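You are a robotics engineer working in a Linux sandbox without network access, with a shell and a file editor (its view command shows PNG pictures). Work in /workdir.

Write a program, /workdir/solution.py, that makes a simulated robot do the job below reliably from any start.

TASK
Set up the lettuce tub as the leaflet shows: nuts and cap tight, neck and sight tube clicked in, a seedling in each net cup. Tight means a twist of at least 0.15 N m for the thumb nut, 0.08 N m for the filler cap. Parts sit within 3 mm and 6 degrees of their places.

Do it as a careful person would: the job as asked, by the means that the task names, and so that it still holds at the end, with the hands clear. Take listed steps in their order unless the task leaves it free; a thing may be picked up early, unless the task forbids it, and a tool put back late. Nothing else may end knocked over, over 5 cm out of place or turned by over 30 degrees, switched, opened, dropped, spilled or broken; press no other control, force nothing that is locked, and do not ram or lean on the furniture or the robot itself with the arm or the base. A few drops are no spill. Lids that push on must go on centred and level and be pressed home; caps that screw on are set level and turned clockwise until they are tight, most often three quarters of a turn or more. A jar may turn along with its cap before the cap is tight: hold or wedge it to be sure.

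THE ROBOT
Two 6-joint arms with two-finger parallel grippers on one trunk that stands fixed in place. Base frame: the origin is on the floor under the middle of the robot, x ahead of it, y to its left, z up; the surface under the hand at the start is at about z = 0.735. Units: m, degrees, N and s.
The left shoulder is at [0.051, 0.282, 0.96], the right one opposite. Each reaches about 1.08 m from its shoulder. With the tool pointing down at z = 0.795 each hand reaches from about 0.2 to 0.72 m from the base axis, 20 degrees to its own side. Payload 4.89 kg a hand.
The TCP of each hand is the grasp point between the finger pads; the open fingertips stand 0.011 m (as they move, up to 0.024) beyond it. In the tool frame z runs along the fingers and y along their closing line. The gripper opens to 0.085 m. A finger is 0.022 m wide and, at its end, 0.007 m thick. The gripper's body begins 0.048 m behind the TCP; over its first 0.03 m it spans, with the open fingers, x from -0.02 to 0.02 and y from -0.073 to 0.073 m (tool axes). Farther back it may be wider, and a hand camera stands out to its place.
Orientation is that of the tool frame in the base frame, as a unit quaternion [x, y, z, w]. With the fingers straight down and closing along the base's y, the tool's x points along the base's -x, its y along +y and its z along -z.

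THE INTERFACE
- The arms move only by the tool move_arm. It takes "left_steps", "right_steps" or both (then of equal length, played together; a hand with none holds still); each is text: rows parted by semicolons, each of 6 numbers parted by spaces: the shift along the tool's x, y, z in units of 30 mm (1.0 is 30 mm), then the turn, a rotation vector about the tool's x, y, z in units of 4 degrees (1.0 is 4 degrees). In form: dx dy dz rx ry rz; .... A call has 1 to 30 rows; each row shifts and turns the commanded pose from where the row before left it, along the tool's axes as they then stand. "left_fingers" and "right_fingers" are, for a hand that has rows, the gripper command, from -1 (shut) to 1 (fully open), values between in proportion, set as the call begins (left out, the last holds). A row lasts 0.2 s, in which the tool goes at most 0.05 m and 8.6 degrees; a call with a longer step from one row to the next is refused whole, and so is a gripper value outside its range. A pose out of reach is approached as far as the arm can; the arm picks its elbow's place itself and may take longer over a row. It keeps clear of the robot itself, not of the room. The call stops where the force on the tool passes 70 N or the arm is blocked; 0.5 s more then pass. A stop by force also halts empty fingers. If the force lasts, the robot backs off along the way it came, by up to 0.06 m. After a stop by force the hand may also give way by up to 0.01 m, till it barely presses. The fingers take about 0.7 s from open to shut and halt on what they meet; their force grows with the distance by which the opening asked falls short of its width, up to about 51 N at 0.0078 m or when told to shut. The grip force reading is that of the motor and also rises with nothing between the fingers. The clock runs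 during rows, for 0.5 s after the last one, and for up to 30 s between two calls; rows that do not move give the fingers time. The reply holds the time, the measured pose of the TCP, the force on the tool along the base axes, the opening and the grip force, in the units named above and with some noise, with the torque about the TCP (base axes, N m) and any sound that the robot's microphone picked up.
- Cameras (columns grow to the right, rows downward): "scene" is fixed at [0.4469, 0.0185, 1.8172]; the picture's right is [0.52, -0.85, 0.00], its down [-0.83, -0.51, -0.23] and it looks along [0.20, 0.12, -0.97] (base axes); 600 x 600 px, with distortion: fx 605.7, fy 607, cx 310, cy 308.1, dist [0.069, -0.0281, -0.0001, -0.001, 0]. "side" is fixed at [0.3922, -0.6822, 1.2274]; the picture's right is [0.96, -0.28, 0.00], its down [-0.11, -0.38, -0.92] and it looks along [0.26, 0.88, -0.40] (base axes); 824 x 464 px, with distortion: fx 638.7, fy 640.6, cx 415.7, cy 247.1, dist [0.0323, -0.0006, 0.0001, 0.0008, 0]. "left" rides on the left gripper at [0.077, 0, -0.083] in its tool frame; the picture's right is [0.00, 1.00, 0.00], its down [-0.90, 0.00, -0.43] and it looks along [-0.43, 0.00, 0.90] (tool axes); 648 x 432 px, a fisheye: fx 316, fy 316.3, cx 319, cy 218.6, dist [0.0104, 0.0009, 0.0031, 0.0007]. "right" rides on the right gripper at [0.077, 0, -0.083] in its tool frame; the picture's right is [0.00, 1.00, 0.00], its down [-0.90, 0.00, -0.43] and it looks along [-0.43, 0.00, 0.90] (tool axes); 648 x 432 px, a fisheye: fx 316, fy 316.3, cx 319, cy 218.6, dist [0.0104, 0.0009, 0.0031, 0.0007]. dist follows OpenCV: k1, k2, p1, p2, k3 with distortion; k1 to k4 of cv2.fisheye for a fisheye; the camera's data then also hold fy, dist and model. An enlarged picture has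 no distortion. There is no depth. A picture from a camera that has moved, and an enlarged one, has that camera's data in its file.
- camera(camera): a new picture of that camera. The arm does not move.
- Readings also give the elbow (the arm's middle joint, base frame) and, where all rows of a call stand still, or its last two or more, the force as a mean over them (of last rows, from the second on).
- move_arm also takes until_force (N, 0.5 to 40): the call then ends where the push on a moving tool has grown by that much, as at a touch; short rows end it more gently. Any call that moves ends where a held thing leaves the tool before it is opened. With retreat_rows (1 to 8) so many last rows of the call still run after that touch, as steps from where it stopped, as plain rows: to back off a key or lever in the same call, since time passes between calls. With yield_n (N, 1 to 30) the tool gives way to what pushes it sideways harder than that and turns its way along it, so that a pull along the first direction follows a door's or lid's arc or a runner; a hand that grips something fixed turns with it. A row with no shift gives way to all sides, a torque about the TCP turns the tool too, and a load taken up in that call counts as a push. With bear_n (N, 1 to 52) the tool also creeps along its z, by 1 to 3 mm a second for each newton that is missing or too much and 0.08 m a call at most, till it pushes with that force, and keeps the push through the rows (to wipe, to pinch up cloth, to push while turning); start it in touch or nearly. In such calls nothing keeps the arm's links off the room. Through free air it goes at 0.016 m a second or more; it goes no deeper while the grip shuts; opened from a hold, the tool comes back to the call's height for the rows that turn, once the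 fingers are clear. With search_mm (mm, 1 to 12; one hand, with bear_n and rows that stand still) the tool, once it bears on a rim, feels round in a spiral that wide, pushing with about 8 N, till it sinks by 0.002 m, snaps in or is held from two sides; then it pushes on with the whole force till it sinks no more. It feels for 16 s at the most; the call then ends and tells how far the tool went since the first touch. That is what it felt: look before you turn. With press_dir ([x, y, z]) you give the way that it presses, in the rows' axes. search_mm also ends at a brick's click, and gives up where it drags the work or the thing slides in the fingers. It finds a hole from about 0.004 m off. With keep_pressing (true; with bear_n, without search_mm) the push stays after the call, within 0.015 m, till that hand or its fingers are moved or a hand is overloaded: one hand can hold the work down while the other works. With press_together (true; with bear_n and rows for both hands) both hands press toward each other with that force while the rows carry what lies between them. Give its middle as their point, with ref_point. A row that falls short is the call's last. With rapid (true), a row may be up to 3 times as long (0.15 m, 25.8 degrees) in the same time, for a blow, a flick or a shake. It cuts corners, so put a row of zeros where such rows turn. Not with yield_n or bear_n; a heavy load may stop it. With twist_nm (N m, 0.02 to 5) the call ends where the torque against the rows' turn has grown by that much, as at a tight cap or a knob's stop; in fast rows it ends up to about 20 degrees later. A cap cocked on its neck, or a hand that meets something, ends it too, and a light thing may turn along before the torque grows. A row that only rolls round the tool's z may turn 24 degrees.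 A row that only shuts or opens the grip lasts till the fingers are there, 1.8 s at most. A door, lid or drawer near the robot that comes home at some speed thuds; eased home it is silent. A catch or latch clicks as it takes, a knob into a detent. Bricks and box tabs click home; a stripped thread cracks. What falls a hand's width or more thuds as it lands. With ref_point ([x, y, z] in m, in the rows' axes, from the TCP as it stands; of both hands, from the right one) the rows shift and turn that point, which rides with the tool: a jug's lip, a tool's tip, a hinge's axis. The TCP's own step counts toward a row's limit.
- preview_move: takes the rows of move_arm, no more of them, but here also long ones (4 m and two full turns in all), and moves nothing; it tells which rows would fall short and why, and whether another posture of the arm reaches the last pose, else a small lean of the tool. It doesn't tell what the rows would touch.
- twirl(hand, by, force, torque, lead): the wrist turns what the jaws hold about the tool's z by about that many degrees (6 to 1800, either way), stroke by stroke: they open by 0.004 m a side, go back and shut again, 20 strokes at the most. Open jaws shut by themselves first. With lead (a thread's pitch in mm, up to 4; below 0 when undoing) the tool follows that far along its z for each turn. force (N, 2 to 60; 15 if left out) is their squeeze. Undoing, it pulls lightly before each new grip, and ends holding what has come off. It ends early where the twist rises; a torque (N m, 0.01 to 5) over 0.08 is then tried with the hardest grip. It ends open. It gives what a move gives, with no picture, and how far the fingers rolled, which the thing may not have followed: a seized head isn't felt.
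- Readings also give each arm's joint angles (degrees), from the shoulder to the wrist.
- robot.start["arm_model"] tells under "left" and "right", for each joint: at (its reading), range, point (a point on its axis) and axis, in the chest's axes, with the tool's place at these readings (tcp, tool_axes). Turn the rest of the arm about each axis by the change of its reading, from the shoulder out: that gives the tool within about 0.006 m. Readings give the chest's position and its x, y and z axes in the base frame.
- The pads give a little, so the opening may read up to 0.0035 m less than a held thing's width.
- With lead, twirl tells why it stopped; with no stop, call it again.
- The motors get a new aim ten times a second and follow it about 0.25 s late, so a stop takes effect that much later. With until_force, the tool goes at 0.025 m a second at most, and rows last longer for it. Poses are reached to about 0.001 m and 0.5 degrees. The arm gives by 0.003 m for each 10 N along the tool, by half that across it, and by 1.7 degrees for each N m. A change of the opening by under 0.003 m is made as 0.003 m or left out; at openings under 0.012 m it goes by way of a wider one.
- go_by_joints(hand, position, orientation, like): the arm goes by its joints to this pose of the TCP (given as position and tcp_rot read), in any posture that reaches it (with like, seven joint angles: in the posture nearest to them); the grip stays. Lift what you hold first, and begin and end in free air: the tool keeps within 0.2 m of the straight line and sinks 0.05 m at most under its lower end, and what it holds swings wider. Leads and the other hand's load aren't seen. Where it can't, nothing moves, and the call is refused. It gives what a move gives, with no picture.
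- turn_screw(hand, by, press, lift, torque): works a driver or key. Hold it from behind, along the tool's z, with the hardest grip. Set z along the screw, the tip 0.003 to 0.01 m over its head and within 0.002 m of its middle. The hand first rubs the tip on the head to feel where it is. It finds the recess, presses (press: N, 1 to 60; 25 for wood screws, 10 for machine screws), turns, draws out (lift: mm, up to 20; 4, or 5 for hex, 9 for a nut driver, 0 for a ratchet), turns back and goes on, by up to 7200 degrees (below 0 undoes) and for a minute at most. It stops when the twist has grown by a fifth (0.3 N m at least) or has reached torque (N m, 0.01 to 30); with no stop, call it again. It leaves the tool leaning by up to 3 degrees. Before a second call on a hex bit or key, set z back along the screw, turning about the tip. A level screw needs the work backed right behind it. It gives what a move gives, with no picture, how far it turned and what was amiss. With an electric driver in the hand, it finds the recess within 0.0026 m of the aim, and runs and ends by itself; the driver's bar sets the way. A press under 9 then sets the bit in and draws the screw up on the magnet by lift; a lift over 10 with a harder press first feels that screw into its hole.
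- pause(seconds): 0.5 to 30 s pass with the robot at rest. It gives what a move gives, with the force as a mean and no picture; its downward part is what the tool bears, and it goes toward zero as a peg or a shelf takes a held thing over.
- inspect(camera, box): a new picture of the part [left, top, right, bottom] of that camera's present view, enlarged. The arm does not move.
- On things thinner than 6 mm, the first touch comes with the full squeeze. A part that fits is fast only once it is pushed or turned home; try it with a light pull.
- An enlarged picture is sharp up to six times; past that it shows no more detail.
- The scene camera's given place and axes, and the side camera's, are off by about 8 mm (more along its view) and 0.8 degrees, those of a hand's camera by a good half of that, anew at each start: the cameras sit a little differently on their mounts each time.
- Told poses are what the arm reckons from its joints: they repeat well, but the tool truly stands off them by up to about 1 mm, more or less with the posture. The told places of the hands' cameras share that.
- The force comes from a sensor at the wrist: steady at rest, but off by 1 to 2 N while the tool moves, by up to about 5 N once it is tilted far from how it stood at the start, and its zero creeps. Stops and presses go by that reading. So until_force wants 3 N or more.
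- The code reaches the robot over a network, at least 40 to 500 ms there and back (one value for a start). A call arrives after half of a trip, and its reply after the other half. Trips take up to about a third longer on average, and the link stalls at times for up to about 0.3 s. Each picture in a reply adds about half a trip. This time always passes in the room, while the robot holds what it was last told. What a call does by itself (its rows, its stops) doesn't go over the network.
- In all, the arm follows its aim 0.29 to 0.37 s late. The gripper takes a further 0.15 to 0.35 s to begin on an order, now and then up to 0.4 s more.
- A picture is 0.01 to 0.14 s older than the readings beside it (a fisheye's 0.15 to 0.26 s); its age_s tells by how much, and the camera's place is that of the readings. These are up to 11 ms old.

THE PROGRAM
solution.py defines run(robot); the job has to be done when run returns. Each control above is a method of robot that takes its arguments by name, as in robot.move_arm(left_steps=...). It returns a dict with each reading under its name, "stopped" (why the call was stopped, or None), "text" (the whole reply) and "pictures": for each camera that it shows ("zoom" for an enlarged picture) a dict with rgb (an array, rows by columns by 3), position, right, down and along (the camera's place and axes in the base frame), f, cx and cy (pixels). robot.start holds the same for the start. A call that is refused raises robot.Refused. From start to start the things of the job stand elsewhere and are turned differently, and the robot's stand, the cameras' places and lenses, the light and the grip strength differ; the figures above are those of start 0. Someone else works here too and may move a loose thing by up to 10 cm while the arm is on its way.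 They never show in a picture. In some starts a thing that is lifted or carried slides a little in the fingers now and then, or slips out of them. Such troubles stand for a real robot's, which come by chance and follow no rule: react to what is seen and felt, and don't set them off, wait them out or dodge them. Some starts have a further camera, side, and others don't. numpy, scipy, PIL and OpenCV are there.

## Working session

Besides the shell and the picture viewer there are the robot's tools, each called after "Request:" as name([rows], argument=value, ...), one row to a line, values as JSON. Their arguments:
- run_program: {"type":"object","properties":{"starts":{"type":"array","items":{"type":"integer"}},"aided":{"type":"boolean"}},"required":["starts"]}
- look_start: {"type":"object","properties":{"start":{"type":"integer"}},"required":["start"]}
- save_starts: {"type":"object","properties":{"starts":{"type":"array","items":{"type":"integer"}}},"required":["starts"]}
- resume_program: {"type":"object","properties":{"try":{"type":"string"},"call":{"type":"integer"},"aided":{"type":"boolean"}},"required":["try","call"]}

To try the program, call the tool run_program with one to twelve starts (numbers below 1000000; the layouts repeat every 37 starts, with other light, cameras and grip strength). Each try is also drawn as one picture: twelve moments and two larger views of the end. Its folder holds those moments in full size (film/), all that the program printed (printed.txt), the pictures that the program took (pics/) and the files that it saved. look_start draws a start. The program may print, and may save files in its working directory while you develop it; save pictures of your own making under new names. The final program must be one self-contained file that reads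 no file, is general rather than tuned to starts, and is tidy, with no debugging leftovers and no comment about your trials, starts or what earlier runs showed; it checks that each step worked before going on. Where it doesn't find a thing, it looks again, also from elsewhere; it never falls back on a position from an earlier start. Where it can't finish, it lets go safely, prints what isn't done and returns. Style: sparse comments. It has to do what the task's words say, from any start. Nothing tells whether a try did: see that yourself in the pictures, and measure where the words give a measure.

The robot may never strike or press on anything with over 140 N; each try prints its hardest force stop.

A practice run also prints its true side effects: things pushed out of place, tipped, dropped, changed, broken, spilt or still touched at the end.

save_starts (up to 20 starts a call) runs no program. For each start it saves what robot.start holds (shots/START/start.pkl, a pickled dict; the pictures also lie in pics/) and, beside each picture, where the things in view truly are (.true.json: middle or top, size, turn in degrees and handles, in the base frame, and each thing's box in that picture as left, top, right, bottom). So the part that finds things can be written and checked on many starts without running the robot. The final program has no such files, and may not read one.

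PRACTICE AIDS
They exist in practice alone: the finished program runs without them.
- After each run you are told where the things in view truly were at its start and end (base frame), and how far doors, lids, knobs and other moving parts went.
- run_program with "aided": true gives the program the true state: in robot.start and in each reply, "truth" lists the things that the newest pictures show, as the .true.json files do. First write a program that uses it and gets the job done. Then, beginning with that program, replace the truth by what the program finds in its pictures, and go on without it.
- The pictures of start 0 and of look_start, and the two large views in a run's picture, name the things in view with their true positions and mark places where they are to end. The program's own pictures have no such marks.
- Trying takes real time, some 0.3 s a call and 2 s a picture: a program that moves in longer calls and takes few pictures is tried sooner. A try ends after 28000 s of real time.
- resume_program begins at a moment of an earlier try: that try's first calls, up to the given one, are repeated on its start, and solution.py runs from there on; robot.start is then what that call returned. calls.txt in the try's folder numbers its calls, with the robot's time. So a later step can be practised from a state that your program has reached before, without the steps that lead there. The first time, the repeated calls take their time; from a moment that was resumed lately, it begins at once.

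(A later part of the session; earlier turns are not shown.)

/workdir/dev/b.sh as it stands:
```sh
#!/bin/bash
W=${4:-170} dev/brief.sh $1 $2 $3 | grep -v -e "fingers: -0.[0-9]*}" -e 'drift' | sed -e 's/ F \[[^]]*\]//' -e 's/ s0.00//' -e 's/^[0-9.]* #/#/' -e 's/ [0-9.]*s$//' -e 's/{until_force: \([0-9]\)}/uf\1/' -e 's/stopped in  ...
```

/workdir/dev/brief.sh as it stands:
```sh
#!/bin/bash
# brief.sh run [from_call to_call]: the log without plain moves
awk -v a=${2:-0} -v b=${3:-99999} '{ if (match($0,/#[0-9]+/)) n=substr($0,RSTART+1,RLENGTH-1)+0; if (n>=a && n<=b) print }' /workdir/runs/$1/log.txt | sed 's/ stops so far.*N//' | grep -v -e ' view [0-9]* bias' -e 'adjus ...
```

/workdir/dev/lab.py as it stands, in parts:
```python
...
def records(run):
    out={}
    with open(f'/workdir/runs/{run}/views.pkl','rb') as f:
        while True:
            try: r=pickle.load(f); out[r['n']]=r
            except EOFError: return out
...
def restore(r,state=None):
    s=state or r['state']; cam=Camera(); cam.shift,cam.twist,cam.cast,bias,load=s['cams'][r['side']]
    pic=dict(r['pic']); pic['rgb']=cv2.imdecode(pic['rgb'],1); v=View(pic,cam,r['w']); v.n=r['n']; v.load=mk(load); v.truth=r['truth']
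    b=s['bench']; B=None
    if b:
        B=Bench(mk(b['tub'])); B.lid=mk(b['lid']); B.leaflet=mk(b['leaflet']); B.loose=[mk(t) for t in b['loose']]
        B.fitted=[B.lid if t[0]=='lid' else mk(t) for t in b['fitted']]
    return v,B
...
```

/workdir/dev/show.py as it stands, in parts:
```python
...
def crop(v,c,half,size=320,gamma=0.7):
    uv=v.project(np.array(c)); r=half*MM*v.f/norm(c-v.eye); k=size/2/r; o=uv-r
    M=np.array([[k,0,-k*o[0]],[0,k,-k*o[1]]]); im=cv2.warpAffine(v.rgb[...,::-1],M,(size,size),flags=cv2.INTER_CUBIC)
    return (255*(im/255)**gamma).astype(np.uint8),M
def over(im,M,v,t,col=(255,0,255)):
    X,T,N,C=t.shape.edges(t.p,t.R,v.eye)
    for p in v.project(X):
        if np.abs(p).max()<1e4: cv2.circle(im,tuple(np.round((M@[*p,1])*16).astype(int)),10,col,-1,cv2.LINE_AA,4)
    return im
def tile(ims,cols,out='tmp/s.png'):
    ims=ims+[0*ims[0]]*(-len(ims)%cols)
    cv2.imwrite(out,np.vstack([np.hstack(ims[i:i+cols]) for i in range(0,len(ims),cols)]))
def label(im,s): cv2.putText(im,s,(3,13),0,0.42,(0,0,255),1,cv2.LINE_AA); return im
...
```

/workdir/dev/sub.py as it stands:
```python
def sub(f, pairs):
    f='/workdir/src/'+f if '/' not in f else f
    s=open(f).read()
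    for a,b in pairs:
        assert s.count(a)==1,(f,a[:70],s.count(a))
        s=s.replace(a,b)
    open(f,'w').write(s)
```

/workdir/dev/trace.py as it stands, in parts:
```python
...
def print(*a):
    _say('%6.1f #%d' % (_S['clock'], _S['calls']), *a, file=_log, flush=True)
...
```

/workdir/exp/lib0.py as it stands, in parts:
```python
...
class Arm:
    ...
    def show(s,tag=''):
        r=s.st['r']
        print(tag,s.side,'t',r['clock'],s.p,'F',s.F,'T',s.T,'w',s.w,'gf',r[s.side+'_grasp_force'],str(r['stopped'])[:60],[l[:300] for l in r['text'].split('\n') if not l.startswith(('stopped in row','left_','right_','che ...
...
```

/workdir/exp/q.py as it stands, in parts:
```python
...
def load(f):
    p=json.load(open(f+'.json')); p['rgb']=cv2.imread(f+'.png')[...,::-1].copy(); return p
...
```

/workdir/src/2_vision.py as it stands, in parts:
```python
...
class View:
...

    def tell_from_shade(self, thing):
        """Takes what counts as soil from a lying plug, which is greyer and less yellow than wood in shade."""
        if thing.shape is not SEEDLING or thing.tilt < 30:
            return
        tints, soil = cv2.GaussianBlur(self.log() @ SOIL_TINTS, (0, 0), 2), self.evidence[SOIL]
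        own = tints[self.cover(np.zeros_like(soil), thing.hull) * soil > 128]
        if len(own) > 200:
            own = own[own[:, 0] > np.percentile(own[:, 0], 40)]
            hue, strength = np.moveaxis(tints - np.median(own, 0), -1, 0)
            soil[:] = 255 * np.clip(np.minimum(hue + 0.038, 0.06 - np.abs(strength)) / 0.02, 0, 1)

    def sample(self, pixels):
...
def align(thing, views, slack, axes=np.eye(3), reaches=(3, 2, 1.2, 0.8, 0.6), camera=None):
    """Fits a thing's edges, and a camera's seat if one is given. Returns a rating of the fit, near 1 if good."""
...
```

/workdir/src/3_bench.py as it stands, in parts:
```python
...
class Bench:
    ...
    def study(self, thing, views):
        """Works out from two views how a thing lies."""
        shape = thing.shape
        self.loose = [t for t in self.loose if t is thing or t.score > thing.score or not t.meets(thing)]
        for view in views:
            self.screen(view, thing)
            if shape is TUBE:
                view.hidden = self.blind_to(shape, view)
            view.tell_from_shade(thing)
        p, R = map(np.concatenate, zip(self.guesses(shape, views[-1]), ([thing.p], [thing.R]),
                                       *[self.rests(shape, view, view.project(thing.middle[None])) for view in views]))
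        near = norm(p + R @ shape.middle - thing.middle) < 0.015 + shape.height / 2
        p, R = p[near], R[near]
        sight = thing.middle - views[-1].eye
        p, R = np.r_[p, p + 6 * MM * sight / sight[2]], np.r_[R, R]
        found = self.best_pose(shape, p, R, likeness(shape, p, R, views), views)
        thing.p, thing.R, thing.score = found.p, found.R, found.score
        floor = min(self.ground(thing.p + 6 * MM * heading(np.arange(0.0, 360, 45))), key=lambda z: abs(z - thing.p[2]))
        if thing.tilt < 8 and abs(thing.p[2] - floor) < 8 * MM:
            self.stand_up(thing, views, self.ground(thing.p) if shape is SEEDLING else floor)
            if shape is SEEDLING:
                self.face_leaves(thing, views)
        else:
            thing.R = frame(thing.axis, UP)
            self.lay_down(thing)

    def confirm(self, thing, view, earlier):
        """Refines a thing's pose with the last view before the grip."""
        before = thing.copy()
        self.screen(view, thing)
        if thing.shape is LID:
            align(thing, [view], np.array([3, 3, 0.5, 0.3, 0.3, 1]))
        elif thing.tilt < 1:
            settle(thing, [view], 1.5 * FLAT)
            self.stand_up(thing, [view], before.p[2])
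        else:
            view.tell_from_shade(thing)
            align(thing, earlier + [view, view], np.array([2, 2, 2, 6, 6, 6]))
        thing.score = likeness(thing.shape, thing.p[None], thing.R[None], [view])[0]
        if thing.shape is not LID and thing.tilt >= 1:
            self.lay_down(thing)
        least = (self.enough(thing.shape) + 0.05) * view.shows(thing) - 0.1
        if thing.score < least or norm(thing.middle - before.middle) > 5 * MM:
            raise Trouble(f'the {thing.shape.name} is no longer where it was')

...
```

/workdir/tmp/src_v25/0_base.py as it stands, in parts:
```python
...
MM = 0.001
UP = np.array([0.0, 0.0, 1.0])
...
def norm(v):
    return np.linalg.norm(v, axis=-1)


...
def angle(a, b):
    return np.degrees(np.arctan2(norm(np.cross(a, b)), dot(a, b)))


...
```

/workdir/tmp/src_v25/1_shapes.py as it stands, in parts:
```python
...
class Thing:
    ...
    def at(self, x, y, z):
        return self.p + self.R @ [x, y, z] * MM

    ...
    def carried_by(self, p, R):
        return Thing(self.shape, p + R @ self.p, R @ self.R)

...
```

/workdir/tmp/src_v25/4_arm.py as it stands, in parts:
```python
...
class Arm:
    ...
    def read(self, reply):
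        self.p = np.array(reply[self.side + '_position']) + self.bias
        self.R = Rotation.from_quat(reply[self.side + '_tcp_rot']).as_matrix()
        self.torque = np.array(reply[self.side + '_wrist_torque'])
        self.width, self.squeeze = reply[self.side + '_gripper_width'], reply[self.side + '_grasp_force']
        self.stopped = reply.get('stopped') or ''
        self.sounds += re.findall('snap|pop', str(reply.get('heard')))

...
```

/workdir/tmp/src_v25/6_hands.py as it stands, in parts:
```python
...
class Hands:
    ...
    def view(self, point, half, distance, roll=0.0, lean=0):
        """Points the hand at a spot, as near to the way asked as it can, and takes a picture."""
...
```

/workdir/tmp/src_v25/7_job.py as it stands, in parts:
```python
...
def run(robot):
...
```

```bash
cd /workdir && cp tmp/src_v25/3_bench.py src/ && python3 - <<'E'
exec(open('dev/sub.py').read())
sub('2_vision.py',[('''            soil[:] = 255 * np.clip(np.minimum(hue + 0.038, 0.06 - np.abs(strength)) / 0.02, 0, 1)
''','''            alike = np.clip((0.045 - np.abs(strength)) / 0.02, soil / 255, 1)
            soil[:] = 255 * np.clip((hue + 0.038) / 0.02, 0, alike)
''')])
E
python3 dev/t_lie3.py | tr '|' '\n' | grep -e None -e FAIL -e 'd[0-9]*,-*[5-9]' -e 'd[0-9]*,-*[0-9][0-9]' -e ' d[5-9]' -e ' d[0-9][0-9]' -e median
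```

```text
 340:387 (134,-138,-52) d53,23 t0/80 s0.78 
 340:396 (205,-22,-49) d1,-0 t104/117 s0.78 > d1,5 t117 s0.84 FAIL 
 340:425 (135,-146,-52) d35,-2 t84/80 s0.69 
 340:433 (113,-1,-28) None 
 340:446 (113,-1,-28) None 
 340:449 (205,-22,-49) d1,3 t111/116 s0.87 > d1,5 t117 s0.85  
 340:491 (113,-1,-28) None 
 340:613 (115,-9,-49) d47,-5 t85/98 s0.68 
 340:616 (115,-9,-49) d47,-1 t86/98 s0.70 
 340:618 (115,-9,-49) d46,-1 t101/98 s0.66 
 342:169 (120,-68,-54) None 
 342:178 (116,-68,-54) d6,-0 t85/84 s0.71 
 342:227 (114,-67,-54) None 
 351:154 (132,-46,-58) None 
 351:180 (196,171,-46) d6,-8 t84/92 s0.62 > d6,-7 t90 s0.51  
 443:386 (140,-41,-45) None 
 445:378 (129,73,-57) d1,6 t81/84 s0.70 
 445:380 (129,138,-57) d1,5 t80/84 s0.75 > d1,10 t74 s0.47 FAIL 
 445:387 (129,138,-57) d1,6 t80/84 s0.77 > d1,11 t72 s0.48 FAIL 
 445:394 (129,138,-57) d1,5 t81/84 s0.72 > d1,9 t75 s0.48 FAIL 
 445:482 (-220,-64,-64) d2,5 t78/85 s0.75 
 445:484 (-187,-65,-64) d1,2 t88/85 s0.66 > d2,1 t85 s0.48 FAIL 
 445:523 (-10,65,24) None 
 447:132 (197,-40,-47) d1,11 t54/54 s0.81 > d1,10 t54 s0.83  
 447:158 (197,-40,-47) d74,18 t0/54 s0.69 
 447:163 (197,-40,-47) d1,5 t64/54 s0.65 > d1,10 t54 s0.83 FAIL 
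 447:221 (-151,-64,-65) d2,2 t88/84 s0.76 > d2,3 t89 s0.49 FAIL 
 95 median 3.0 <4: 64  <7: 79 confirm 50 <4: 36 <7: 41 fail 7
```

```bash
cd /workdir && python3 - <<'E'
exec(open('dev/sub.py').read())
sub('2_vision.py',[('''    def tell_from_shade(self, thing):
        """Takes what counts as soil from a lying plug, which is greyer and less yellow than wood in shade."""''',
'''    def tell_from_shade(self, thing, sure=False):
        """Takes what counts as soil from a lying plug, which is greyer and less yellow than wood in shade."""'''),
('''        if len(own) > 200:
''','''        if len(own) > 20:
'''),
('''            alike = np.clip((0.045 - np.abs(strength)) / 0.02, soil / 255, 1)
''','''            alike = np.clip((0.06 - np.abs(strength)) / 0.02, 0, 1) if sure else soil / 255
''')])
sub('3_bench.py',[('''            view.tell_from_shade(thing)
            align(thing, earlier + [view, view], np.array([2, 2, 2, 6, 6, 6]))
''','''            for seen in earlier + [view]:
                seen.tell_from_shade(thing, sure=True)
            align(thing, earlier + [view, view], np.array([2, 2, 2, 6, 6, 6]))
'''),
('''        if thing.score < least or norm(thing.middle - before.middle) > 5 * MM:
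''','''        if thing.score < least or norm(thing.middle - before.middle) > 8 * MM:
''')])
E
python3 dev/t_lie3.py | tr '|' '\n' | grep -e None -e FAIL -e 'd[0-9]*,-*[5-9]' -e 'd[0-9]*,-*[0-9][0-9]' -e ' d[5-9]' -e ' d[0-9][0-9]' -e median
```

```text
 338:161 (224,81,-66) d2,9 t76/84 s0.74 
 340:387 (134,-138,-52) d53,23 t0/80 s0.80 
 340:396 (205,-22,-49) d1,4 t114/117 s0.85 > d1,6 t118 s0.83  
 340:433 (113,-1,-28) None 
 340:446 (113,-1,-28) None 
 340:449 (205,-22,-49) d1,4 t115/116 s0.78 > d1,5 t117 s0.87  
 340:467 (205,-22,-49) d5,-1 t102/116 s0.71 > d1,5 t116 s0.87  
 340:491 (113,-1,-28) None 
 340:536 (-205,-62,-64) d1,5 t78/84 s0.76 > d1,3 t81 s0.68  
 340:613 (115,-9,-49) d47,-5 t86/98 s0.66 
 340:616 (115,-9,-49) d47,-5 t84/98 s0.71 
 340:618 (115,-9,-49) d46,0 t104/98 s0.68 
 342:169 (120,-68,-54) None 
 342:178 (116,-68,-54) d6,-0 t85/84 s0.69 
 342:227 (114,-67,-54) d59,5 t100/84 s0.81 
 351:174 (132,-46,-58) d2,6 t81/84 s0.81 
 351:246 (196,167,-46) d7,-0 t72/91 s0.63 > d5,-5 t79 s0.74  
 445:387 (129,138,-57) d1,5 t81/84 s0.70 > d0,6 t80 s0.61  
 445:394 (129,138,-57) d1,5 t81/84 s0.70 > d0,5 t82 s0.69  
 445:475 (-220,-66,-64) d3,5 t91/85 s0.74 > d3,1 t86 s0.61  
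 447:132 (197,-40,-47) d3,-2 t76/54 s0.63 > d1,7 t61 s0.67 FAIL 
 447:158 (197,-40,-47) d71,18 t0/54 s0.69 
 447:163 (197,-40,-47) d1,3 t68/54 s0.67 > d1,10 t54 s0.79  
 447:203 (-217,60,-66) d1,5 t85/84 s0.73 > d0,3 t84 s0.57  
 95 median 3.1 <4: 64  <7: 84 confirm 52 <4: 42 <7: 50 fail 1
```

```bash
cd /workdir && dev/b.sh 024_start43 1000 1290 140 | grep -v -e inplace -e '> None$' -e '{fingers' | head -70
```

```text
#1003 examine seedling@[170.1 176.1 -70. ] t0 s0.73 -> seedling@[169.8 175.9 -70. ] t0 s0.80 [286, 287]
#1003 plan seedling@[169.8 175.9 -70. ] t0 s0.80 0 -> left lean 0 width 34 open 48 lack 0.0 cost 2.1 seedling@[-45.6 27.5 -21. ] t0
#1005 confirm seedling@[169.4 175.5 -70. ] t0 s0.83 [-0.41 -0.42 -0. ] shows 1.00
#1015 DROPPED seedling 6 23 [169. 175.1 135.4]
#1016 Trying again: the hand did not arrive (dropped: the held thing left the tool).
#1017 move l 9 [167.7 176. 203. ] w32.3 g0.1 left hand out of reach, approached as far as the arm can: row 7 (row 7: joint 3 
#1018 load seedling@[168. 176.6 137.9] t3 s0.03 [ 2.51 -0.06 1.07] [ 0.05 -2.53 0.03] shows 0.90 view 289
#1020 move l 5 [166.9 176.2 208.3] w47.3 g0.0 left hand out of reach, approached as far as the arm can: row 1 (row 1: joint 
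#1031 examine seedling@[102. -44.8 -49.7] t95 s0.80 -> seedling@[101.5 -57.9 -58.8] t70 s0.65 [294, 295]
#1031 plan seedling@[101.5 -57.9 -58.8] t70 s0.65 0 -> left lean 63 width 32 open 38 lack 0.0 cost 9.3 seedling@[-205. -60. -79.] t0 
#1033 confirm seedling@[101.6 -57.9 -58.7] t70 s0.46 [ 0.1 -0.08 0.11] shows 0.83
#1036 move l 16 uf5 [134.2 -46.4 0.5] w38.5 g0.0 TOUCH r7
#1036 Trying again: the fingers met something at the seedling.
#1049 examine seedling@[214.6 183.4 -59.3] t95 s0.85 -> seedling@[214.5 183.6 -61.2] t90 s0.68 [301, 302]
#1049 Trying again: no grip fits the seedling where it lies.
#1060 examine seedling@[223.5 181.8 -78.5] t67 s0.78 -> seedling@[215.1 183.7 -62.5] t86 s0.75 [307, 308]
#1069 examine seedling@[214.9 224.3 -62.5] t86 s0.75 -> seedling@[207.6 205. -67.5] t75 s0.63 [309, 310]
#1069 plan seedling@[207.6 205. -67.5] t75 s0.63 0 -> left lean 63 width 34 open 40 lack 0.0 cost 6.8 seedling@[-205. -60. -79.] t0
#1071 confirm seedling@[205.5 206.6 -62.9] t85 s0.31 [ 0.68 0.86 -2.01] shows 0.96
#1071 Trying again: the seedling is no longer where it was.
#1084 examine seedling@[202.6 208.9 -54. ] t102 s0.85 -> seedling@[202.9 207.7 -58.1] t94 s0.71 [316, 317]
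#1084 plan seedling@[202.9 207.7 -58.1] t94 s0.71 0 -> left lean -110 width 34 open 40 lack 0.0 cost 7.7 seedling@[-205.2 -20.2 -66.9
#1086 confirm seedling@[203.2 208.8 -53.1] t99 s0.59 [0.66 0.09 1.5 ] shows 1.00
#1094 load seedling@[-204.7 -20. -43. ] t78 s0.03 [2.44 0.13 0.15] [-0.04 -6.19 -0.13] shows 1.00 view 319
#1101 examine seedling@[-205.2 -20.2 -66.9] t84 s1.00 -> None [320, 321]
#1107 examine seedling@[101.6 -57.9 -58.7] t70 s0.46 -> seedling@[ 97.6 -61.2 -57.9] t78 s0.69 [323, 324]
#1107 plan seedling@[ 97.6 -61.2 -57.9] t78 s0.69 0 -> left lean 90 width 34 open 48 lack 1.0 cost 6.9 seedling@[-205.2 -20.2 -66.9] 
#1109 confirm seedling@[101.7 -59.5 -58.6] t69 s0.60 [2.38 0.39 4.82] shows 1.00
#1109 Trying again: the seedling is no longer where it was.
#1122 examine seedling@[101.7 -59.5 -58.6] t69 s0.60 -> seedling@[101.4 -60. -58.8] t70 s0.66 [330, 331]
#1122 plan seedling@[101.4 -60. -58.8] t70 s0.66 0 -> left lean 63 width 32 open 38 lack 0.0 cost 9.3 seedling@[-205. -60. -79.] t0
#1124 confirm seedling@[101.6 -60. -58.7] t69 s0.45 [0.03 0.03 0.38] shows 0.81
#1126 move l 16 uf5 [134.1 -47.4 1.5] w38.1 g0.0 TOUCH r6
#1126 Trying again: the fingers met something at the seedling.
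#1143 examine seedling@[204.6 207.7 -55.8] t101 s0.87 -> seedling@[204. 208.4 -51.3] t101 s0.76 [339, 340]
#1143 plan seedling@[204. 208.4 -51.3] t101 s0.76 0 -> left lean -90 width 34 open 40 lack 1.0 cost 7.1 seedling@[-205.2 -20.2 -66.9]
#1145 confirm seedling@[204.2 208.4 -52.5] t100 s0.56 [ 0.24 0.14 -0.42] shows 0.71
#1157 load seedling@[-205.2 -23.1 -46.3] t87 s0.80 [-2.31 0.6 13.51] [0.11 2.85 0.6 ] shows 0.96 view 342
#1164 examine seedling@[-205.2 -20.2 -66.9] t84 s1.00 -> seedling@[-204.2 -20.3 -66.3] t85 s0.76 [343, 344]
#1164 plan seedling@[-204.2 -20.3 -66.3] t85 s0.76 0 -> left lean -32 width 34 open 48 lack 0.0 cost 3.9 seedling@[-205. -240. -79.] 
#1166 confirm seedling@[-204.2 -20.4 -66.4] t85 s0.63 [-0.06 -0.04 -0.03] shows 1.00
#1176 load seedling@[-199. -242.1 -45.7] t1 s0.47 [-7.14 0.18 1.03] [0.2 1.07 0.21] shows 0.90 view 346
#1177 move l 14 uf3 [-212.2 -234.4 -17.2] w32.3 g0.4 TOUCH r13
#1183 examine seedling@[-205. -240. -79.] t0 s1.00 -> None [347, 348]
#1189 examine seedling@[-160.7 -361.1 -67.5] t84 s0.66 -> seedling@[-160.1 -361.1 -66.6] t85 s0.73 [350, 351]
#1189 plan seedling@[-160.1 -361.1 -66.6] t85 s0.73 0 -> right lean 45 width 34 open 48 lack 0.0 cost 4.8 seedling@[-205. -60. -79.] 
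#1192 confirm seedling@[-160. -361.4 -66.9] t84 s0.56 [ 0.19 -0.38 0.24] shows 1.00
#1199 load seedling@[-209.2 -55.2 -48.1] t7 s0.59 [ 1.7 -0.33 0.54] [-0.09 7.62 -0.04] shows 0.83 view 353
#1206 examine seedling@[-205. -60. -79.] t0 s1.00 -> seedling@[-229.2 -31.9 -59.5] t93 s0.77 [354, 355]
#1206 plan seedling@[-229.2 -31.9 -59.5] t93 s0.77 0 -> right lean -45 width 34 open 48 lack 0.0 cost 4.6 seedling@[-205. -240. -79.]
#1208 confirm seedling@[-228.5 -32.4 -66.7] t85 s0.71 [-0.57 -0.88 -1.56] shows 1.00
#1216 load seedling@[-199.8 -240.4 -49.3] t1 s0.56 [-2.81 -1.04 3.98] [ 0.41 -1.14 -0.28] shows 1.00 view 357
#1223 examine seedling@[-205. -240. -79.] t0 s1.00 -> seedling@[-202.4 -244.9 -79. ] t0 s0.75 [358, 359]
#1223 plan seedling@[-202.4 -244.9 -79. ] t0 s0.75 0 -> left lean 0 width 34 open 48 lack 0.0 cost 2.2 seedling@[-45.6 27.5 -21. ] t0
#1226 confirm seedling@[-203.1 -244.9 -79. ] t0 s0.79 [-0.67 -0.04 -0. ] shows 1.00
#1234 load seedling@[-46.5 27.8 28.1] t0 s0.86 [-0.53 -0.19 1.34] [ 0.22 0.35 -0.08] shows 0.96 view 361
#1234 track [-0.19 -0.14 0. ] yaw 0.22 view 361
#1273 examine seedling@[152.7 -75.2 -70. ] t0 s0.56 -> seedling@[101.2 -61.1 -58.8] t70 s0.68 [376, 377]
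#1273 plan seedling@[101.2 -61.1 -58.8] t70 s0.68 0 -> left lean 63 width 32 open 38 lack 0.0 cost 9.5 seedling@[-205. -60. -79.] t0 
#1275 confirm seedling@[101.3 -61.1 -58.7] t70 s0.46 [ 0.01 -0. 0.39] shows 0.83
#1279 move l 17 uf5 [134. -48.6 2.2] w38.5 g0.0 TOUCH r7
#1279 Trying again: the fingers met something at the seedling.
```

```bash
cd /workdir && dev/b.sh 024_start47 440 910 140 | grep -v -e inplace -e '> None$' -e '{fingers' -e 'track' | head -90
```

```text
#443 move l 17 uf4 [-44.3 -38.1 32.7] w48.1 g18.4 TOUCH r16
#450 examine seedling@[169.3 105.8 -70. ] t0 s0.81 -> seedling@[169.6 105.9 -70. ] t0 s0.75 [106, 107]
#450 plan seedling@[169.6 105.9 -70. ] t0 s0.75 0 -> left lean 0 width 34 open 48 lack 0.0 cost 3.3 seedling@[ 47.6 85.5 -21. ] t0 s0
#452 confirm seedling@[169.9 106. -70. ] t0 s0.67 [ 0.28 0.04 -0. ] shows 1.00
#463 load seedling@[50.8 85.8 24.5] t3 s0.74 [-4.87 0.24 5.35] [0.12 2.77 0.16] shows 0.81 view 109
#473 examine seedling@[122.8 46.5 -70. ] t0 s0.79 -> seedling@[123. 46.9 -70. ] t0 s0.67 [111, 112]
#473 plan seedling@[123. 46.9 -70. ] t0 s0.67 0 -> left lean 0 width 34 open 48 lack 0.0 cost 2.4 seedling@[ 47.3 23.5 -21. ] t0 s0.0
#475 confirm seedling@[123.2 46.8 -70. ] t0 s0.74 [ 0.2 -0.01 -0. ] shows 0.98
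#481 DROPPED seedling 13 20 [64.2 28.4 73.8]
#482 Trying again: the hand did not arrive (dropped: the held thing left the tool).
#484 load seedling@[65.2 27.8 85.1] t0 s0.20 [-1.18 0.02 -1.02] [0.02 0.42 0.2 ] shows 0.92 view 114
#497 examine seedling@[168.4 -33.9 -70. ] t0 s0.74 -> seedling@[170.4 -33.9 -70. ] t0 s0.75 [119, 120]
#497 plan seedling@[170.4 -33.9 -70. ] t0 s0.75 0 -> left lean 0 width 34 open 48 lack 0.0 cost 2.1 seedling@[ 47.3 23.5 -21. ] t0 s0
#499 confirm seedling@[170.9 -34.5 -70. ] t0 s0.71 [ 0.55 -0.56 -0. ] shows 1.00
#511 load seedling@[42.9 29.9 26.6] t5 s0.63 [ 4.54 -0.11 3.64] [0.11 4.83 0.03] shows 0.92 view 122
#517 move l 17 uf4 [46.8 24.9 75.7] w32.5 g0.5 TOUCH r4
#520 load seedling@[43.2 30.5 27.4] t1 s0.53 [ 5.81 -0.12 2.96] [ 0.27 1.52 -0.1 ] shows 0.94 view 123
#525 move l 17 uf4 [45.1 26. 75.3] w32.5 g0.5 TOUCH r4
#528 load seedling@[42.1 30.4 27.9] t2 s0.61 [ 3.84 -0.4 2.69] [-0.04 2.09 0.18] shows 0.94 view 124
#532 move l 17 uf4 [44.2 27.1 75.2] w32.5 g0.5 TOUCH r4
#533 Trying again: the seedling did not go in.
#535 load seedling@[53.4 10.8 83.7] t26 s0.58 [-1.81 0.07 0.14] [ 0.05 -25.46 0.04] shows 0.96 view 125
#537 load seedling@[164.5 -26.9 -42.3] t6 s0.55 [ 5.01 -0.26 3.61] [-0.1 6.28 0.1 ] shows 0.92 view 126
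#551 examine seedling@[235.5 -44. -59.3] t64 s0.69 -> seedling@[235.5 -44. -59.3] t64 s0.69 [131, 132]
#551 plan seedling@[235.5 -44. -59.3] t64 s0.69 0 -> left lean 55 width 34 open 48 lack 0.0 cost 4.8 seedling@[-205. -60. -79.] t0 s0
#553 confirm seedling@[229.9 -43.3 -60.2] t54 s0.82 [-1.91 0.43 5.18] shows 1.00
#553 Trying again: the seedling is no longer where it was.
#566 examine seedling@[ 170.4 -104.3 -70. ] t0 s0.81 -> None [138, 139]
#572 examine seedling@[ 170.9 -174.4 -70. ] t0 s0.81 -> seedling@[ 171.7 -174. -70. ] t0 s0.69 [141, 142]
#572 plan seedling@[ 171.7 -174. -70. ] t0 s0.69 0 -> left lean -10 width 34 open 48 lack 0.0 cost 2.9 seedling@[ 47.3 23.5 -21. ] t0
#574 confirm seedling@[ 171.5 -174.7 -70. ] t0 s0.86 [-0.15 -0.67 -0. ] shows 1.00
#583 load seedling@[35.2 12. 38.3] t17 s0.60 [ 4.54 0.46 -6.37] [-0.24 16.81 -0.13] shows 0.67 view 144
#589 move l 17 uf4 [45.7 23. 80.4] w32.5 g0.6 TOUCH r3
#592 load seedling@[48.7 26.1 30. ] t0 s0.36 [-1.9 -0.05 -0.23] [ 0.13 -0.45 0.16] shows 0.77 view 145
#595 move l 17 uf4 [42.5 22.3 76.1] w32.5 g0.0 TOUCH r4
#598 load seedling@[31.2 11.6 39.3] t19 s0.40 [ 4.71 -0.65 -7.92] [ 0.06 19.39 -0.23] shows 0.60 view 146
#606 move l 17 uf4 [41. 23.3 74.1] w32.5 g0.0 TOUCH r5
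#607 Trying again: the seedling did not go in.
#609 load seedling@[41.2 22.5 83.4] t2 s0.27 [ 2.65 -1.08 -4.11] [ 0.33 -1.67 -0.05] shows 0.96 view 147
#618 examine seedling@[77.4 49.3 6. ] t0 s0.75 -> seedling@[76.8 49.4 6. ] t0 s0.82 [150, 151]
#622 examine seedling@[170.1 175.7 -70. ] t0 s0.74 -> seedling@[168.9 175.6 -70. ] t0 s0.80 [152, 153]
#622 plan seedling@[168.9 175.6 -70. ] t0 s0.80 0 -> left lean 0 width 34 open 48 lack 0.0 cost 1.9 seedling@[ 47.1 -38.5 -21. ] t0
#624 confirm seedling@[169. 175.5 -70. ] t0 s0.63 [ 0.04 -0.1 -0. ] shows 1.00
#631 load seedling@[ 48. -39.4 27.7] t1 s0.78 [-2.02 0.16 2.78] [-0.06 1.1 0.16] shows 0.83 view 155
#640 examine seedling@[ 171.2 -103.9 -70. ] t0 s0.66 -> seedling@[ 171.2 -103.9 -70. ] t0 s0.66 [157, 158]
#640 plan seedling@[ 171.2 -103.9 -70. ] t0 s0.66 0 -> left lean 0 width 34 open 48 lack 0.0 cost 1.6 seedling@[-44.4 85.9 -21. ] t0 
#642 confirm seedling@[ 171.3 -103.9 -70. ] t0 s0.58 [ 0.14 0.07 -0. ] shows 1.00
#648 load seedling@[-43.1 85.8 29.2] t1 s0.70 [-1.37 0.18 1.71] [0.12 0.51 0.14] shows 0.75 view 160
#658 examine seedling@[235.4 -47.6 -58.7] t83 s0.69 -> seedling@[231.2 -43.3 -59.9] t58 s0.78 [162, 163]
#658 plan seedling@[231.2 -43.3 -59.9] t58 s0.78 0 -> left lean 55 width 34 open 48 lack 0.0 cost 4.5 seedling@[-205. -60. -79.] t0
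#660 confirm seedling@[230. -43.7 -60.1] t54 s0.80 [ 0.3 -0.09 1.88] shows 1.00
#668 load seedling@[-206.7 -54.2 -49. ] t9 s0.01 [-0.28 0.08 -1.03] [ 0.15 9.03 -0.05] shows 0.81 view 165
#675 examine seedling@[-205. -60. -79.] t0 s1.00 -> None [166, 167]
#681 examine seedling@[76.8 49.4 6. ] t0 s0.82 -> seedling@[76.8 49.4 6. ] t0 s0.80 [169, 170]
#681 plan seedling@[76.8 49.4 6. ] t0 s0.80 1 -> left lean 0 width 34 open 40 lack 0.0 cost 2.2 seedling@[-205. -60. -79.] t0 1
#683 confirm seedling@[76.8 49.6 6. ] t0 s0.71 [ 0.01 0.22 -0. ] shows 0.98
#690 load seedling@[-204.6 -58.4 -50.6] t1 s0.73 [-0.19 0.22 0.63] [ 0.02 1.04 -0.09] shows 0.94 view 172
#697 examine seedling@[235.1 -45.1 -77.5] t53 s0.86 -> seedling@[232.9 -42.8 -59.7] t60 s0.70 [173, 174]
#697 plan seedling@[232.9 -42.8 -59.7] t60 s0.70 0 -> left lean 63 width 34 open 48 lack 0.0 cost 4.6 seedling@[-205. -240. -79.] t0 
#699 confirm seedling@[230.2 -43.4 -60.3] t54 s0.75 [-0.09 -0.22 3.2 ] shows 1.00
#708 move l 29 [194.5 -34.4 23.3] w31.2 g0.0 the held thing left the tool; the commanded p
#708 Trying again: the hand did not arrive (the held thing left the tool; the commanded pose is now the
#710 load seedling@[227.1 -45.2 27.3] t47 s0.13 [ 0.32 0.36 -1.06] [-0.12 7.84 -0.04] shows 0.83 view 176
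#723 examine seedling@[238.6 -34.2 -58.9] t82 s0.73 -> seedling@[234. -35.7 -59.5] t62 s0.76 [181, 182]
#723 plan seedling@[234. -35.7 -59.5] t62 s0.76 0 -> left lean 63 width 34 open 48 lack 0.0 cost 4.6 seedling@[-205. -240. -79.] t0
#725 confirm seedling@[234.3 -36.1 -59.3] t62 s0.80 [ 0.28 -0.24 0.23] shows 1.00
#737 load seedling@[-211.4 -239.4 -47.2] t1 s0.71 [4.88 0.23 4.98] [-0.11 -1.1 -0.11] shows 0.90 view 184
#738 move l 14 uf3 [-190.1 -240. -8.6] w28.9 g0.9 the held thing left the tool; th
#744 examine seedling@[-205. -240. -79.] t0 s1.00 -> seedling@[-208.2 -240.9 -79. ] t0 s0.76 [185, 186]
#744 plan seedling@[-208.2 -240.9 -79. ] t0 s0.76 0 -> left lean 0 width 34 open 48 lack 0.0 cost 1.8 seedling@[-44.7 23.9 -21. ] t0 
#746 confirm seedling@[-207.9 -240.5 -79. ] t0 s0.58 [ 0.32 0.42 -0. ] shows 1.00
#752 load seedling@[-45.4 24.8 29. ] t0 s0.83 [0. 0.25 0.08] [-0.04 0.55 -0.15] shows 0.81 view 188
#762 examine seedling@[-204.3 -57.7 -79. ] t0 s0.58 -> seedling@[-205.6 -58.8 -79. ] t0 s0.78 [190, 191]
#762 plan seedling@[-205.6 -58.8 -79. ] t0 s0.78 0 -> left lean 0 width 34 open 48 lack 0.0 cost 1.6 seedling@[-44.9 -38.1 -21. ] t0 
#764 confirm seedling@[-205.6 -58.8 -79. ] t0 s0.67 [-0.06 0.02 -0. ] shows 1.00
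#772 DROPPED seedling 4 20 [-206.2 -58.6 65.5]
#773 Trying again: the hand did not arrive (dropped: the held thing left the tool).
#775 load seedling@[-196.4 -60.3 75.2] t13 s0.08 [-0.3 0.09 0.99] [ 0.24 -13.16 0.06] shows 0.88 view 193
#788 examine seedling@[-190.4 -87.3 -65.8] t86 s0.74 -> seedling@[-189.1 -87.7 -65.9] t86 s0.75 [198, 199]
#788 plan seedling@[-189.1 -87.7 -65.9] t86 s0.75 0 -> left lean -32 width 34 open 48 lack 0.0 cost 4.0 seedling@[-205. 30. -79.] t0 
#790 confirm seedling@[-189. -88.2 -65.4] t86 s0.50 [-0.06 -0.56 0.27] shows 1.00
#799 load seedling@[-202.6 31.3 -44.4] t1 s0.46 [-4.32 0.07 -2.39] [-0.24 -0.09 -0.03] shows 0.96 view 201
#806 examine seedling@[-205. 30. -79.] t0 s1.00 -> seedling@[-175.9 67.7 -66.3] t85 s0.67 [202, 203]
#806 plan seedling@[-175.9 67.7 -66.3] t85 s0.67 0 -> left lean 55 width 34 open 48 lack 0.0 cost 4.6 seedling@[-205. -60. -79.] t0
#808 confirm seedling@[-176.3 67.8 -66.7] t84 s0.46 [-0.35 0.03 0.12] shows 1.00
#808 Trying again: the seedling is no longer where it was.
#821 examine seedling@[-176.3 67.8 -66.7] t84 s0.46 -> seedling@[-176.3 67.6 -66.5] t85 s0.66 [209, 210]
#821 plan seedling@[-176.3 67.6 -66.5] t85 s0.66 0 -> left lean 55 width 34 open 48 lack 0.0 cost 4.6 seedling@[-205. -60. -79.] t0
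#823 confirm seedling@[-176.6 67.7 -66.8] t84 s0.47 [-0.18 0.05 0.15] shows 1.00
#823 Trying again: the seedling is no longer where it was.
```

```bash
cd /workdir && cat > dev/t_put.py <<'E'
exec(open('dev/show.py').read().split("if __name__")[0])
ims=[]
for a in sys.argv[1:]:
    if '_start' in a: run=a; R=records(a); continue
    r=R[int(a)]; v,B=restore(r); h=v.load.carried_by(v.tool_p,v.tool_R)
    tr=min([t for t in r['truth'] if 'seedl' in t['name']],key=lambda t:norm(np.array(t['centre'])-h.middle))
    print(run,a,'true-held',(np.array(tr['centre'])-h.at(0,0,41))/MM,'tool',(np.array(tr['centre'])-h.at(0,0,41))@v.tool_R/MM,'tilt',tr.get('tilt'),'held tilt %.0f lean %.0f w %.1f'%(h.tilt,angle(v.tool_R[:,2],-UP),r['w']/MM))
    im,M=crop(v,h.middle,55,256); ims.append(label(over(im,M,v,h),run[9:]+':'+a))
tile(ims,5)
E
grep -H 'load seedling@\[-[12][0-9][0-9]' runs/02[034]_*/log.txt | sed -e 's/runs.//' -e 's/.log.txt//' | awk '{print $1, $NF}' | sed 's/:[0-9.]* / /' | tr '\n' ' ' > tmp/a.txt; python3 dev/t_put.py $(cat tmp/a.txt)
```

```text
023_start53 168 true-held [  94.38   71.52 -118.36] tool [-118.49   -6.07  118.13] tilt 0 held tilt 0 lean 0 w 32.4
024_start43 319 true-held [159.47 150.13  49.51] tool [ 113.31  159.39 -110.34] tilt 0 held tilt 84 lean 26 w 31.9
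024_start43 342 true-held [ 0.54  0.14 -1.94] tool [0.35 0.55 1.91] tilt 82 held tilt 84 lean 6 w 31.2
024_start43 346 true-held [ 8.28 -5.63 -1.  ] tool [-7.91 -0.76  6.16] tilt 24 held tilt 0 lean 32 w 32.8
024_start43 353 true-held [-4.54  8.59  1.55] tool [7.99 0.43 5.73] tilt 36 held tilt 0 lean 45 w 32.3
024_start43 357 true-held [ 0.5  -0.73 -0.19] tool [-0.08 -0.83  0.35] tilt 4 held tilt 0 lean 45 w 32.3
024_start43 388 true-held [-1.44  0.   -0.35] tool [-0.31 -1.44  0.16] tilt 0 held tilt 0 lean 63 w 27.9
024_start45 363 true-held [158.25 147.47  49.29] tool [ 44.16 210.74 -53.47] tilt 0 held tilt 84 lean 6 w 27.3
024_start45 434 true-held [157.49 148.75  25.05] tool [-128.19  148.66   95.01] tilt 0 held tilt 0 lean 45 w 32.1
024_start45 465 true-held [8.52 0.26 1.42] tool [-7.96  0.24  3.35] tilt 27 held tilt 0 lean 32 w 30.0
024_start45 470 true-held [-15.76 174.05 -56.02] tool [-62.73 172.35   6.33] tilt 85 held tilt 0 lean 55 w 32.7
024_start45 477 true-held [-14.   176.64 -55.46] tool [-29.58 176.53  49.34] tilt 85 held tilt 0 lean 45 w 30.9
024_start47 165 true-held [160.66 143.87  24.29] tool [ 75.17 192.32  66.82] tilt 0 held tilt 0 lean 55 w 32.5
024_start47 172 true-held [ 0.63 -1.65 -0.58] tool [-1.03 -1.44  0.57] tilt 1 held tilt 1 lean 1 w 32.8
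024_start47 184 true-held [-6.73 -0.91 -3.24] tool [ 0.18 -0.89  7.47] tilt 0 held tilt 0 lean 63 w 29.6
024_start47 193 true-held [   9.75  -71.29 -181.7 ] tool [-25.66 -67.83 181.48] tilt 84 held tilt 0 lean 0 w 32.0
024_start47 201 true-held [11.42  4.76  0.17] tool [-10.48  -1.54   6.39] tilt 29 held tilt 0 lean 32 w 32.5
024_start47 219 true-held [-1.67  5.8  -0.48] tool [ 3.04 -0.13  5.23] tilt 19 held tilt 0 lean 55 w 32.5
024_start47 230 true-held [ 55.19 179.42 -57.  ] tool [-31.64 183.09  62.94] tilt 84 held tilt 0 lean 63 w 32.8
024_start47 237 true-held [  5.07   3.22 -77.84] tool [24.63 30.7  67.43] tilt 84 held tilt 84 lean 34 w 32.5
024_start47 245 true-held [-2.13  1.58 -0.28] tool [0.94 0.31 2.48] tilt 1 held tilt 0 lean 63 w 30.4
```

View /workdir/tmp/s.png

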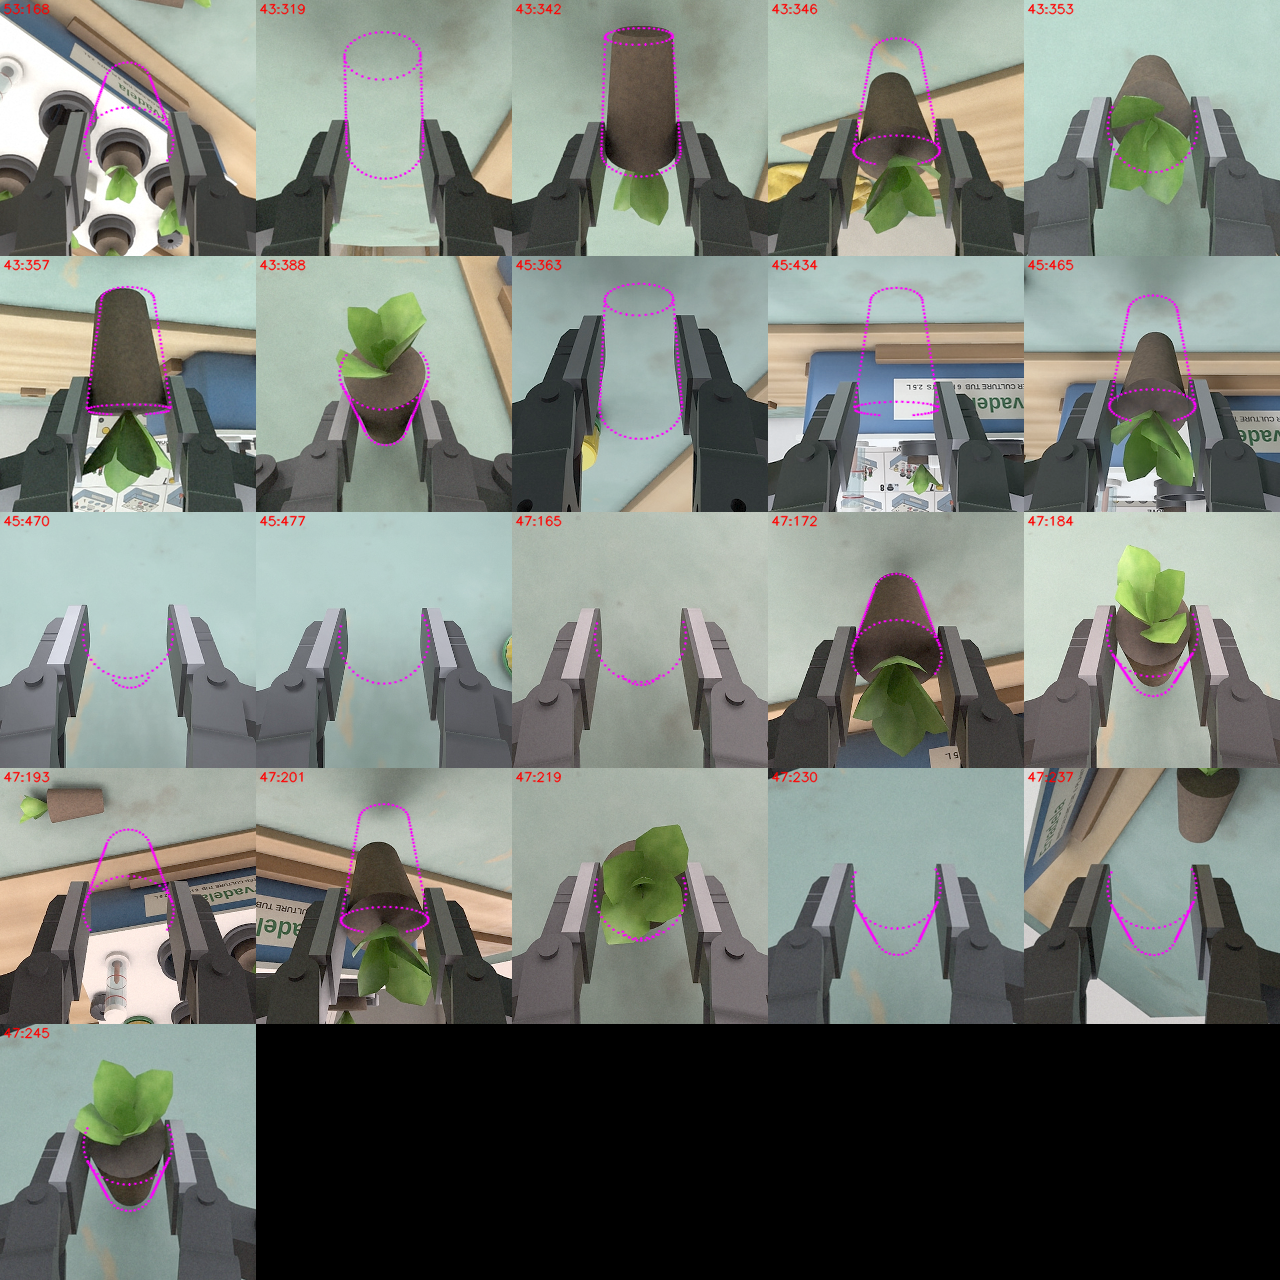

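```bash
cd /workdir && f(){ awk -v a="$2" -v b="$3" '{ if (match($0,/#[0-9]+/)) n=substr($0,RSTART+1,RLENGTH-1)+0; if (n>=a && n<=b) print }' runs/$1/log.txt | grep -v -e adjusted -e ' view ' -e inplace -e '> None' | sed -e 's/^ *//' -e "s/'//g" | cut -c1-150; }; grep -n 'view 230$\|view 237$' runs/024_start47/log.txt | cut -c1-60; grep -n 'view 470$\|view 477$' runs/024_start45/log.txt | cut -c1-60; f 024_start47 866 879; echo; f 024_start45 2303 2320
```

```text
1249:1974.6 #883 load seedling@[-206.  -239.7  -49.3] t2 s-0
1280:2013.9 #906 load seedling@[-168.7  -22.9   10.2] t85 s-
2766:4748.6 #2040 load seedling@[-212.2 -242.1  -47. ] t13 s
2797:4792.5 #2064 load seedling@[-210.5 -240.2  -48.7] t9 s0
#866 move r 9 {fingers: 1.0} [-57.3 -30.6 188.1] F [0. 1. 1.] w84.8 g0.1 
#868 move r 5 {fingers: 1.0} [-152.2  -61.3   88.8] F [0. 0. 1.] w84.8 g0.1 
#870 move r 9 {fingers: 1.0} [-151.8  -60.2   88.5] F [1. 0. 0.] w84.8 g0.0 
1949.2 #871 examine seedling@[-178.2  -30.4  -60.4] t92 s0.48 -> seedling@[-173.4  -27.6  -61.8] t90 s0.78 [227, 228]
1949.2 #871 plan seedling@[-173.4  -27.6  -61.8] t90 s0.78 0 -> right lean 63 width 34 open 40 lack 0.0 cost 8.2 seedling@[-205. -240.  -79.] t0 s0.00
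#872 move r 15 {fingers: -0.05} [-142.7  -76.4   10.2] F [-0.  2. -0.] w40.8 g0.1 
1954.1 #873 confirm seedling@[-172.3  -27.8  -66.8] t84 s0.53 [ 0.22 -0.61 -0.92] shows 1.00
#874 move r 4  [-146.   -75.9    9.8] F [-0.  2. -1.] w40.8 g0.1 
#875 move r 3  [-145.   -76.8   10.7] F [-0.  2. -1.] w40.8 g0.1 
#876 move r 3  [-146.1  -77.1   10. ] F [-1.  2. -1.] w40.8 g0.2 
#877 move r 16 {until_force: 5} [-146.2  -76.5  -43.8] F [-1.  2. -0.] w40.8 g0.1 
#878 move r 3  [-145.1  -76.3  -44.8] F [-1.  2. -0.] w40.8 g0.1 
#879 move r 1 {fingers: -0.13} [-145.1  -76.4  -44.9] F [-1.  2. -0.] w36.9 g0.1 
```

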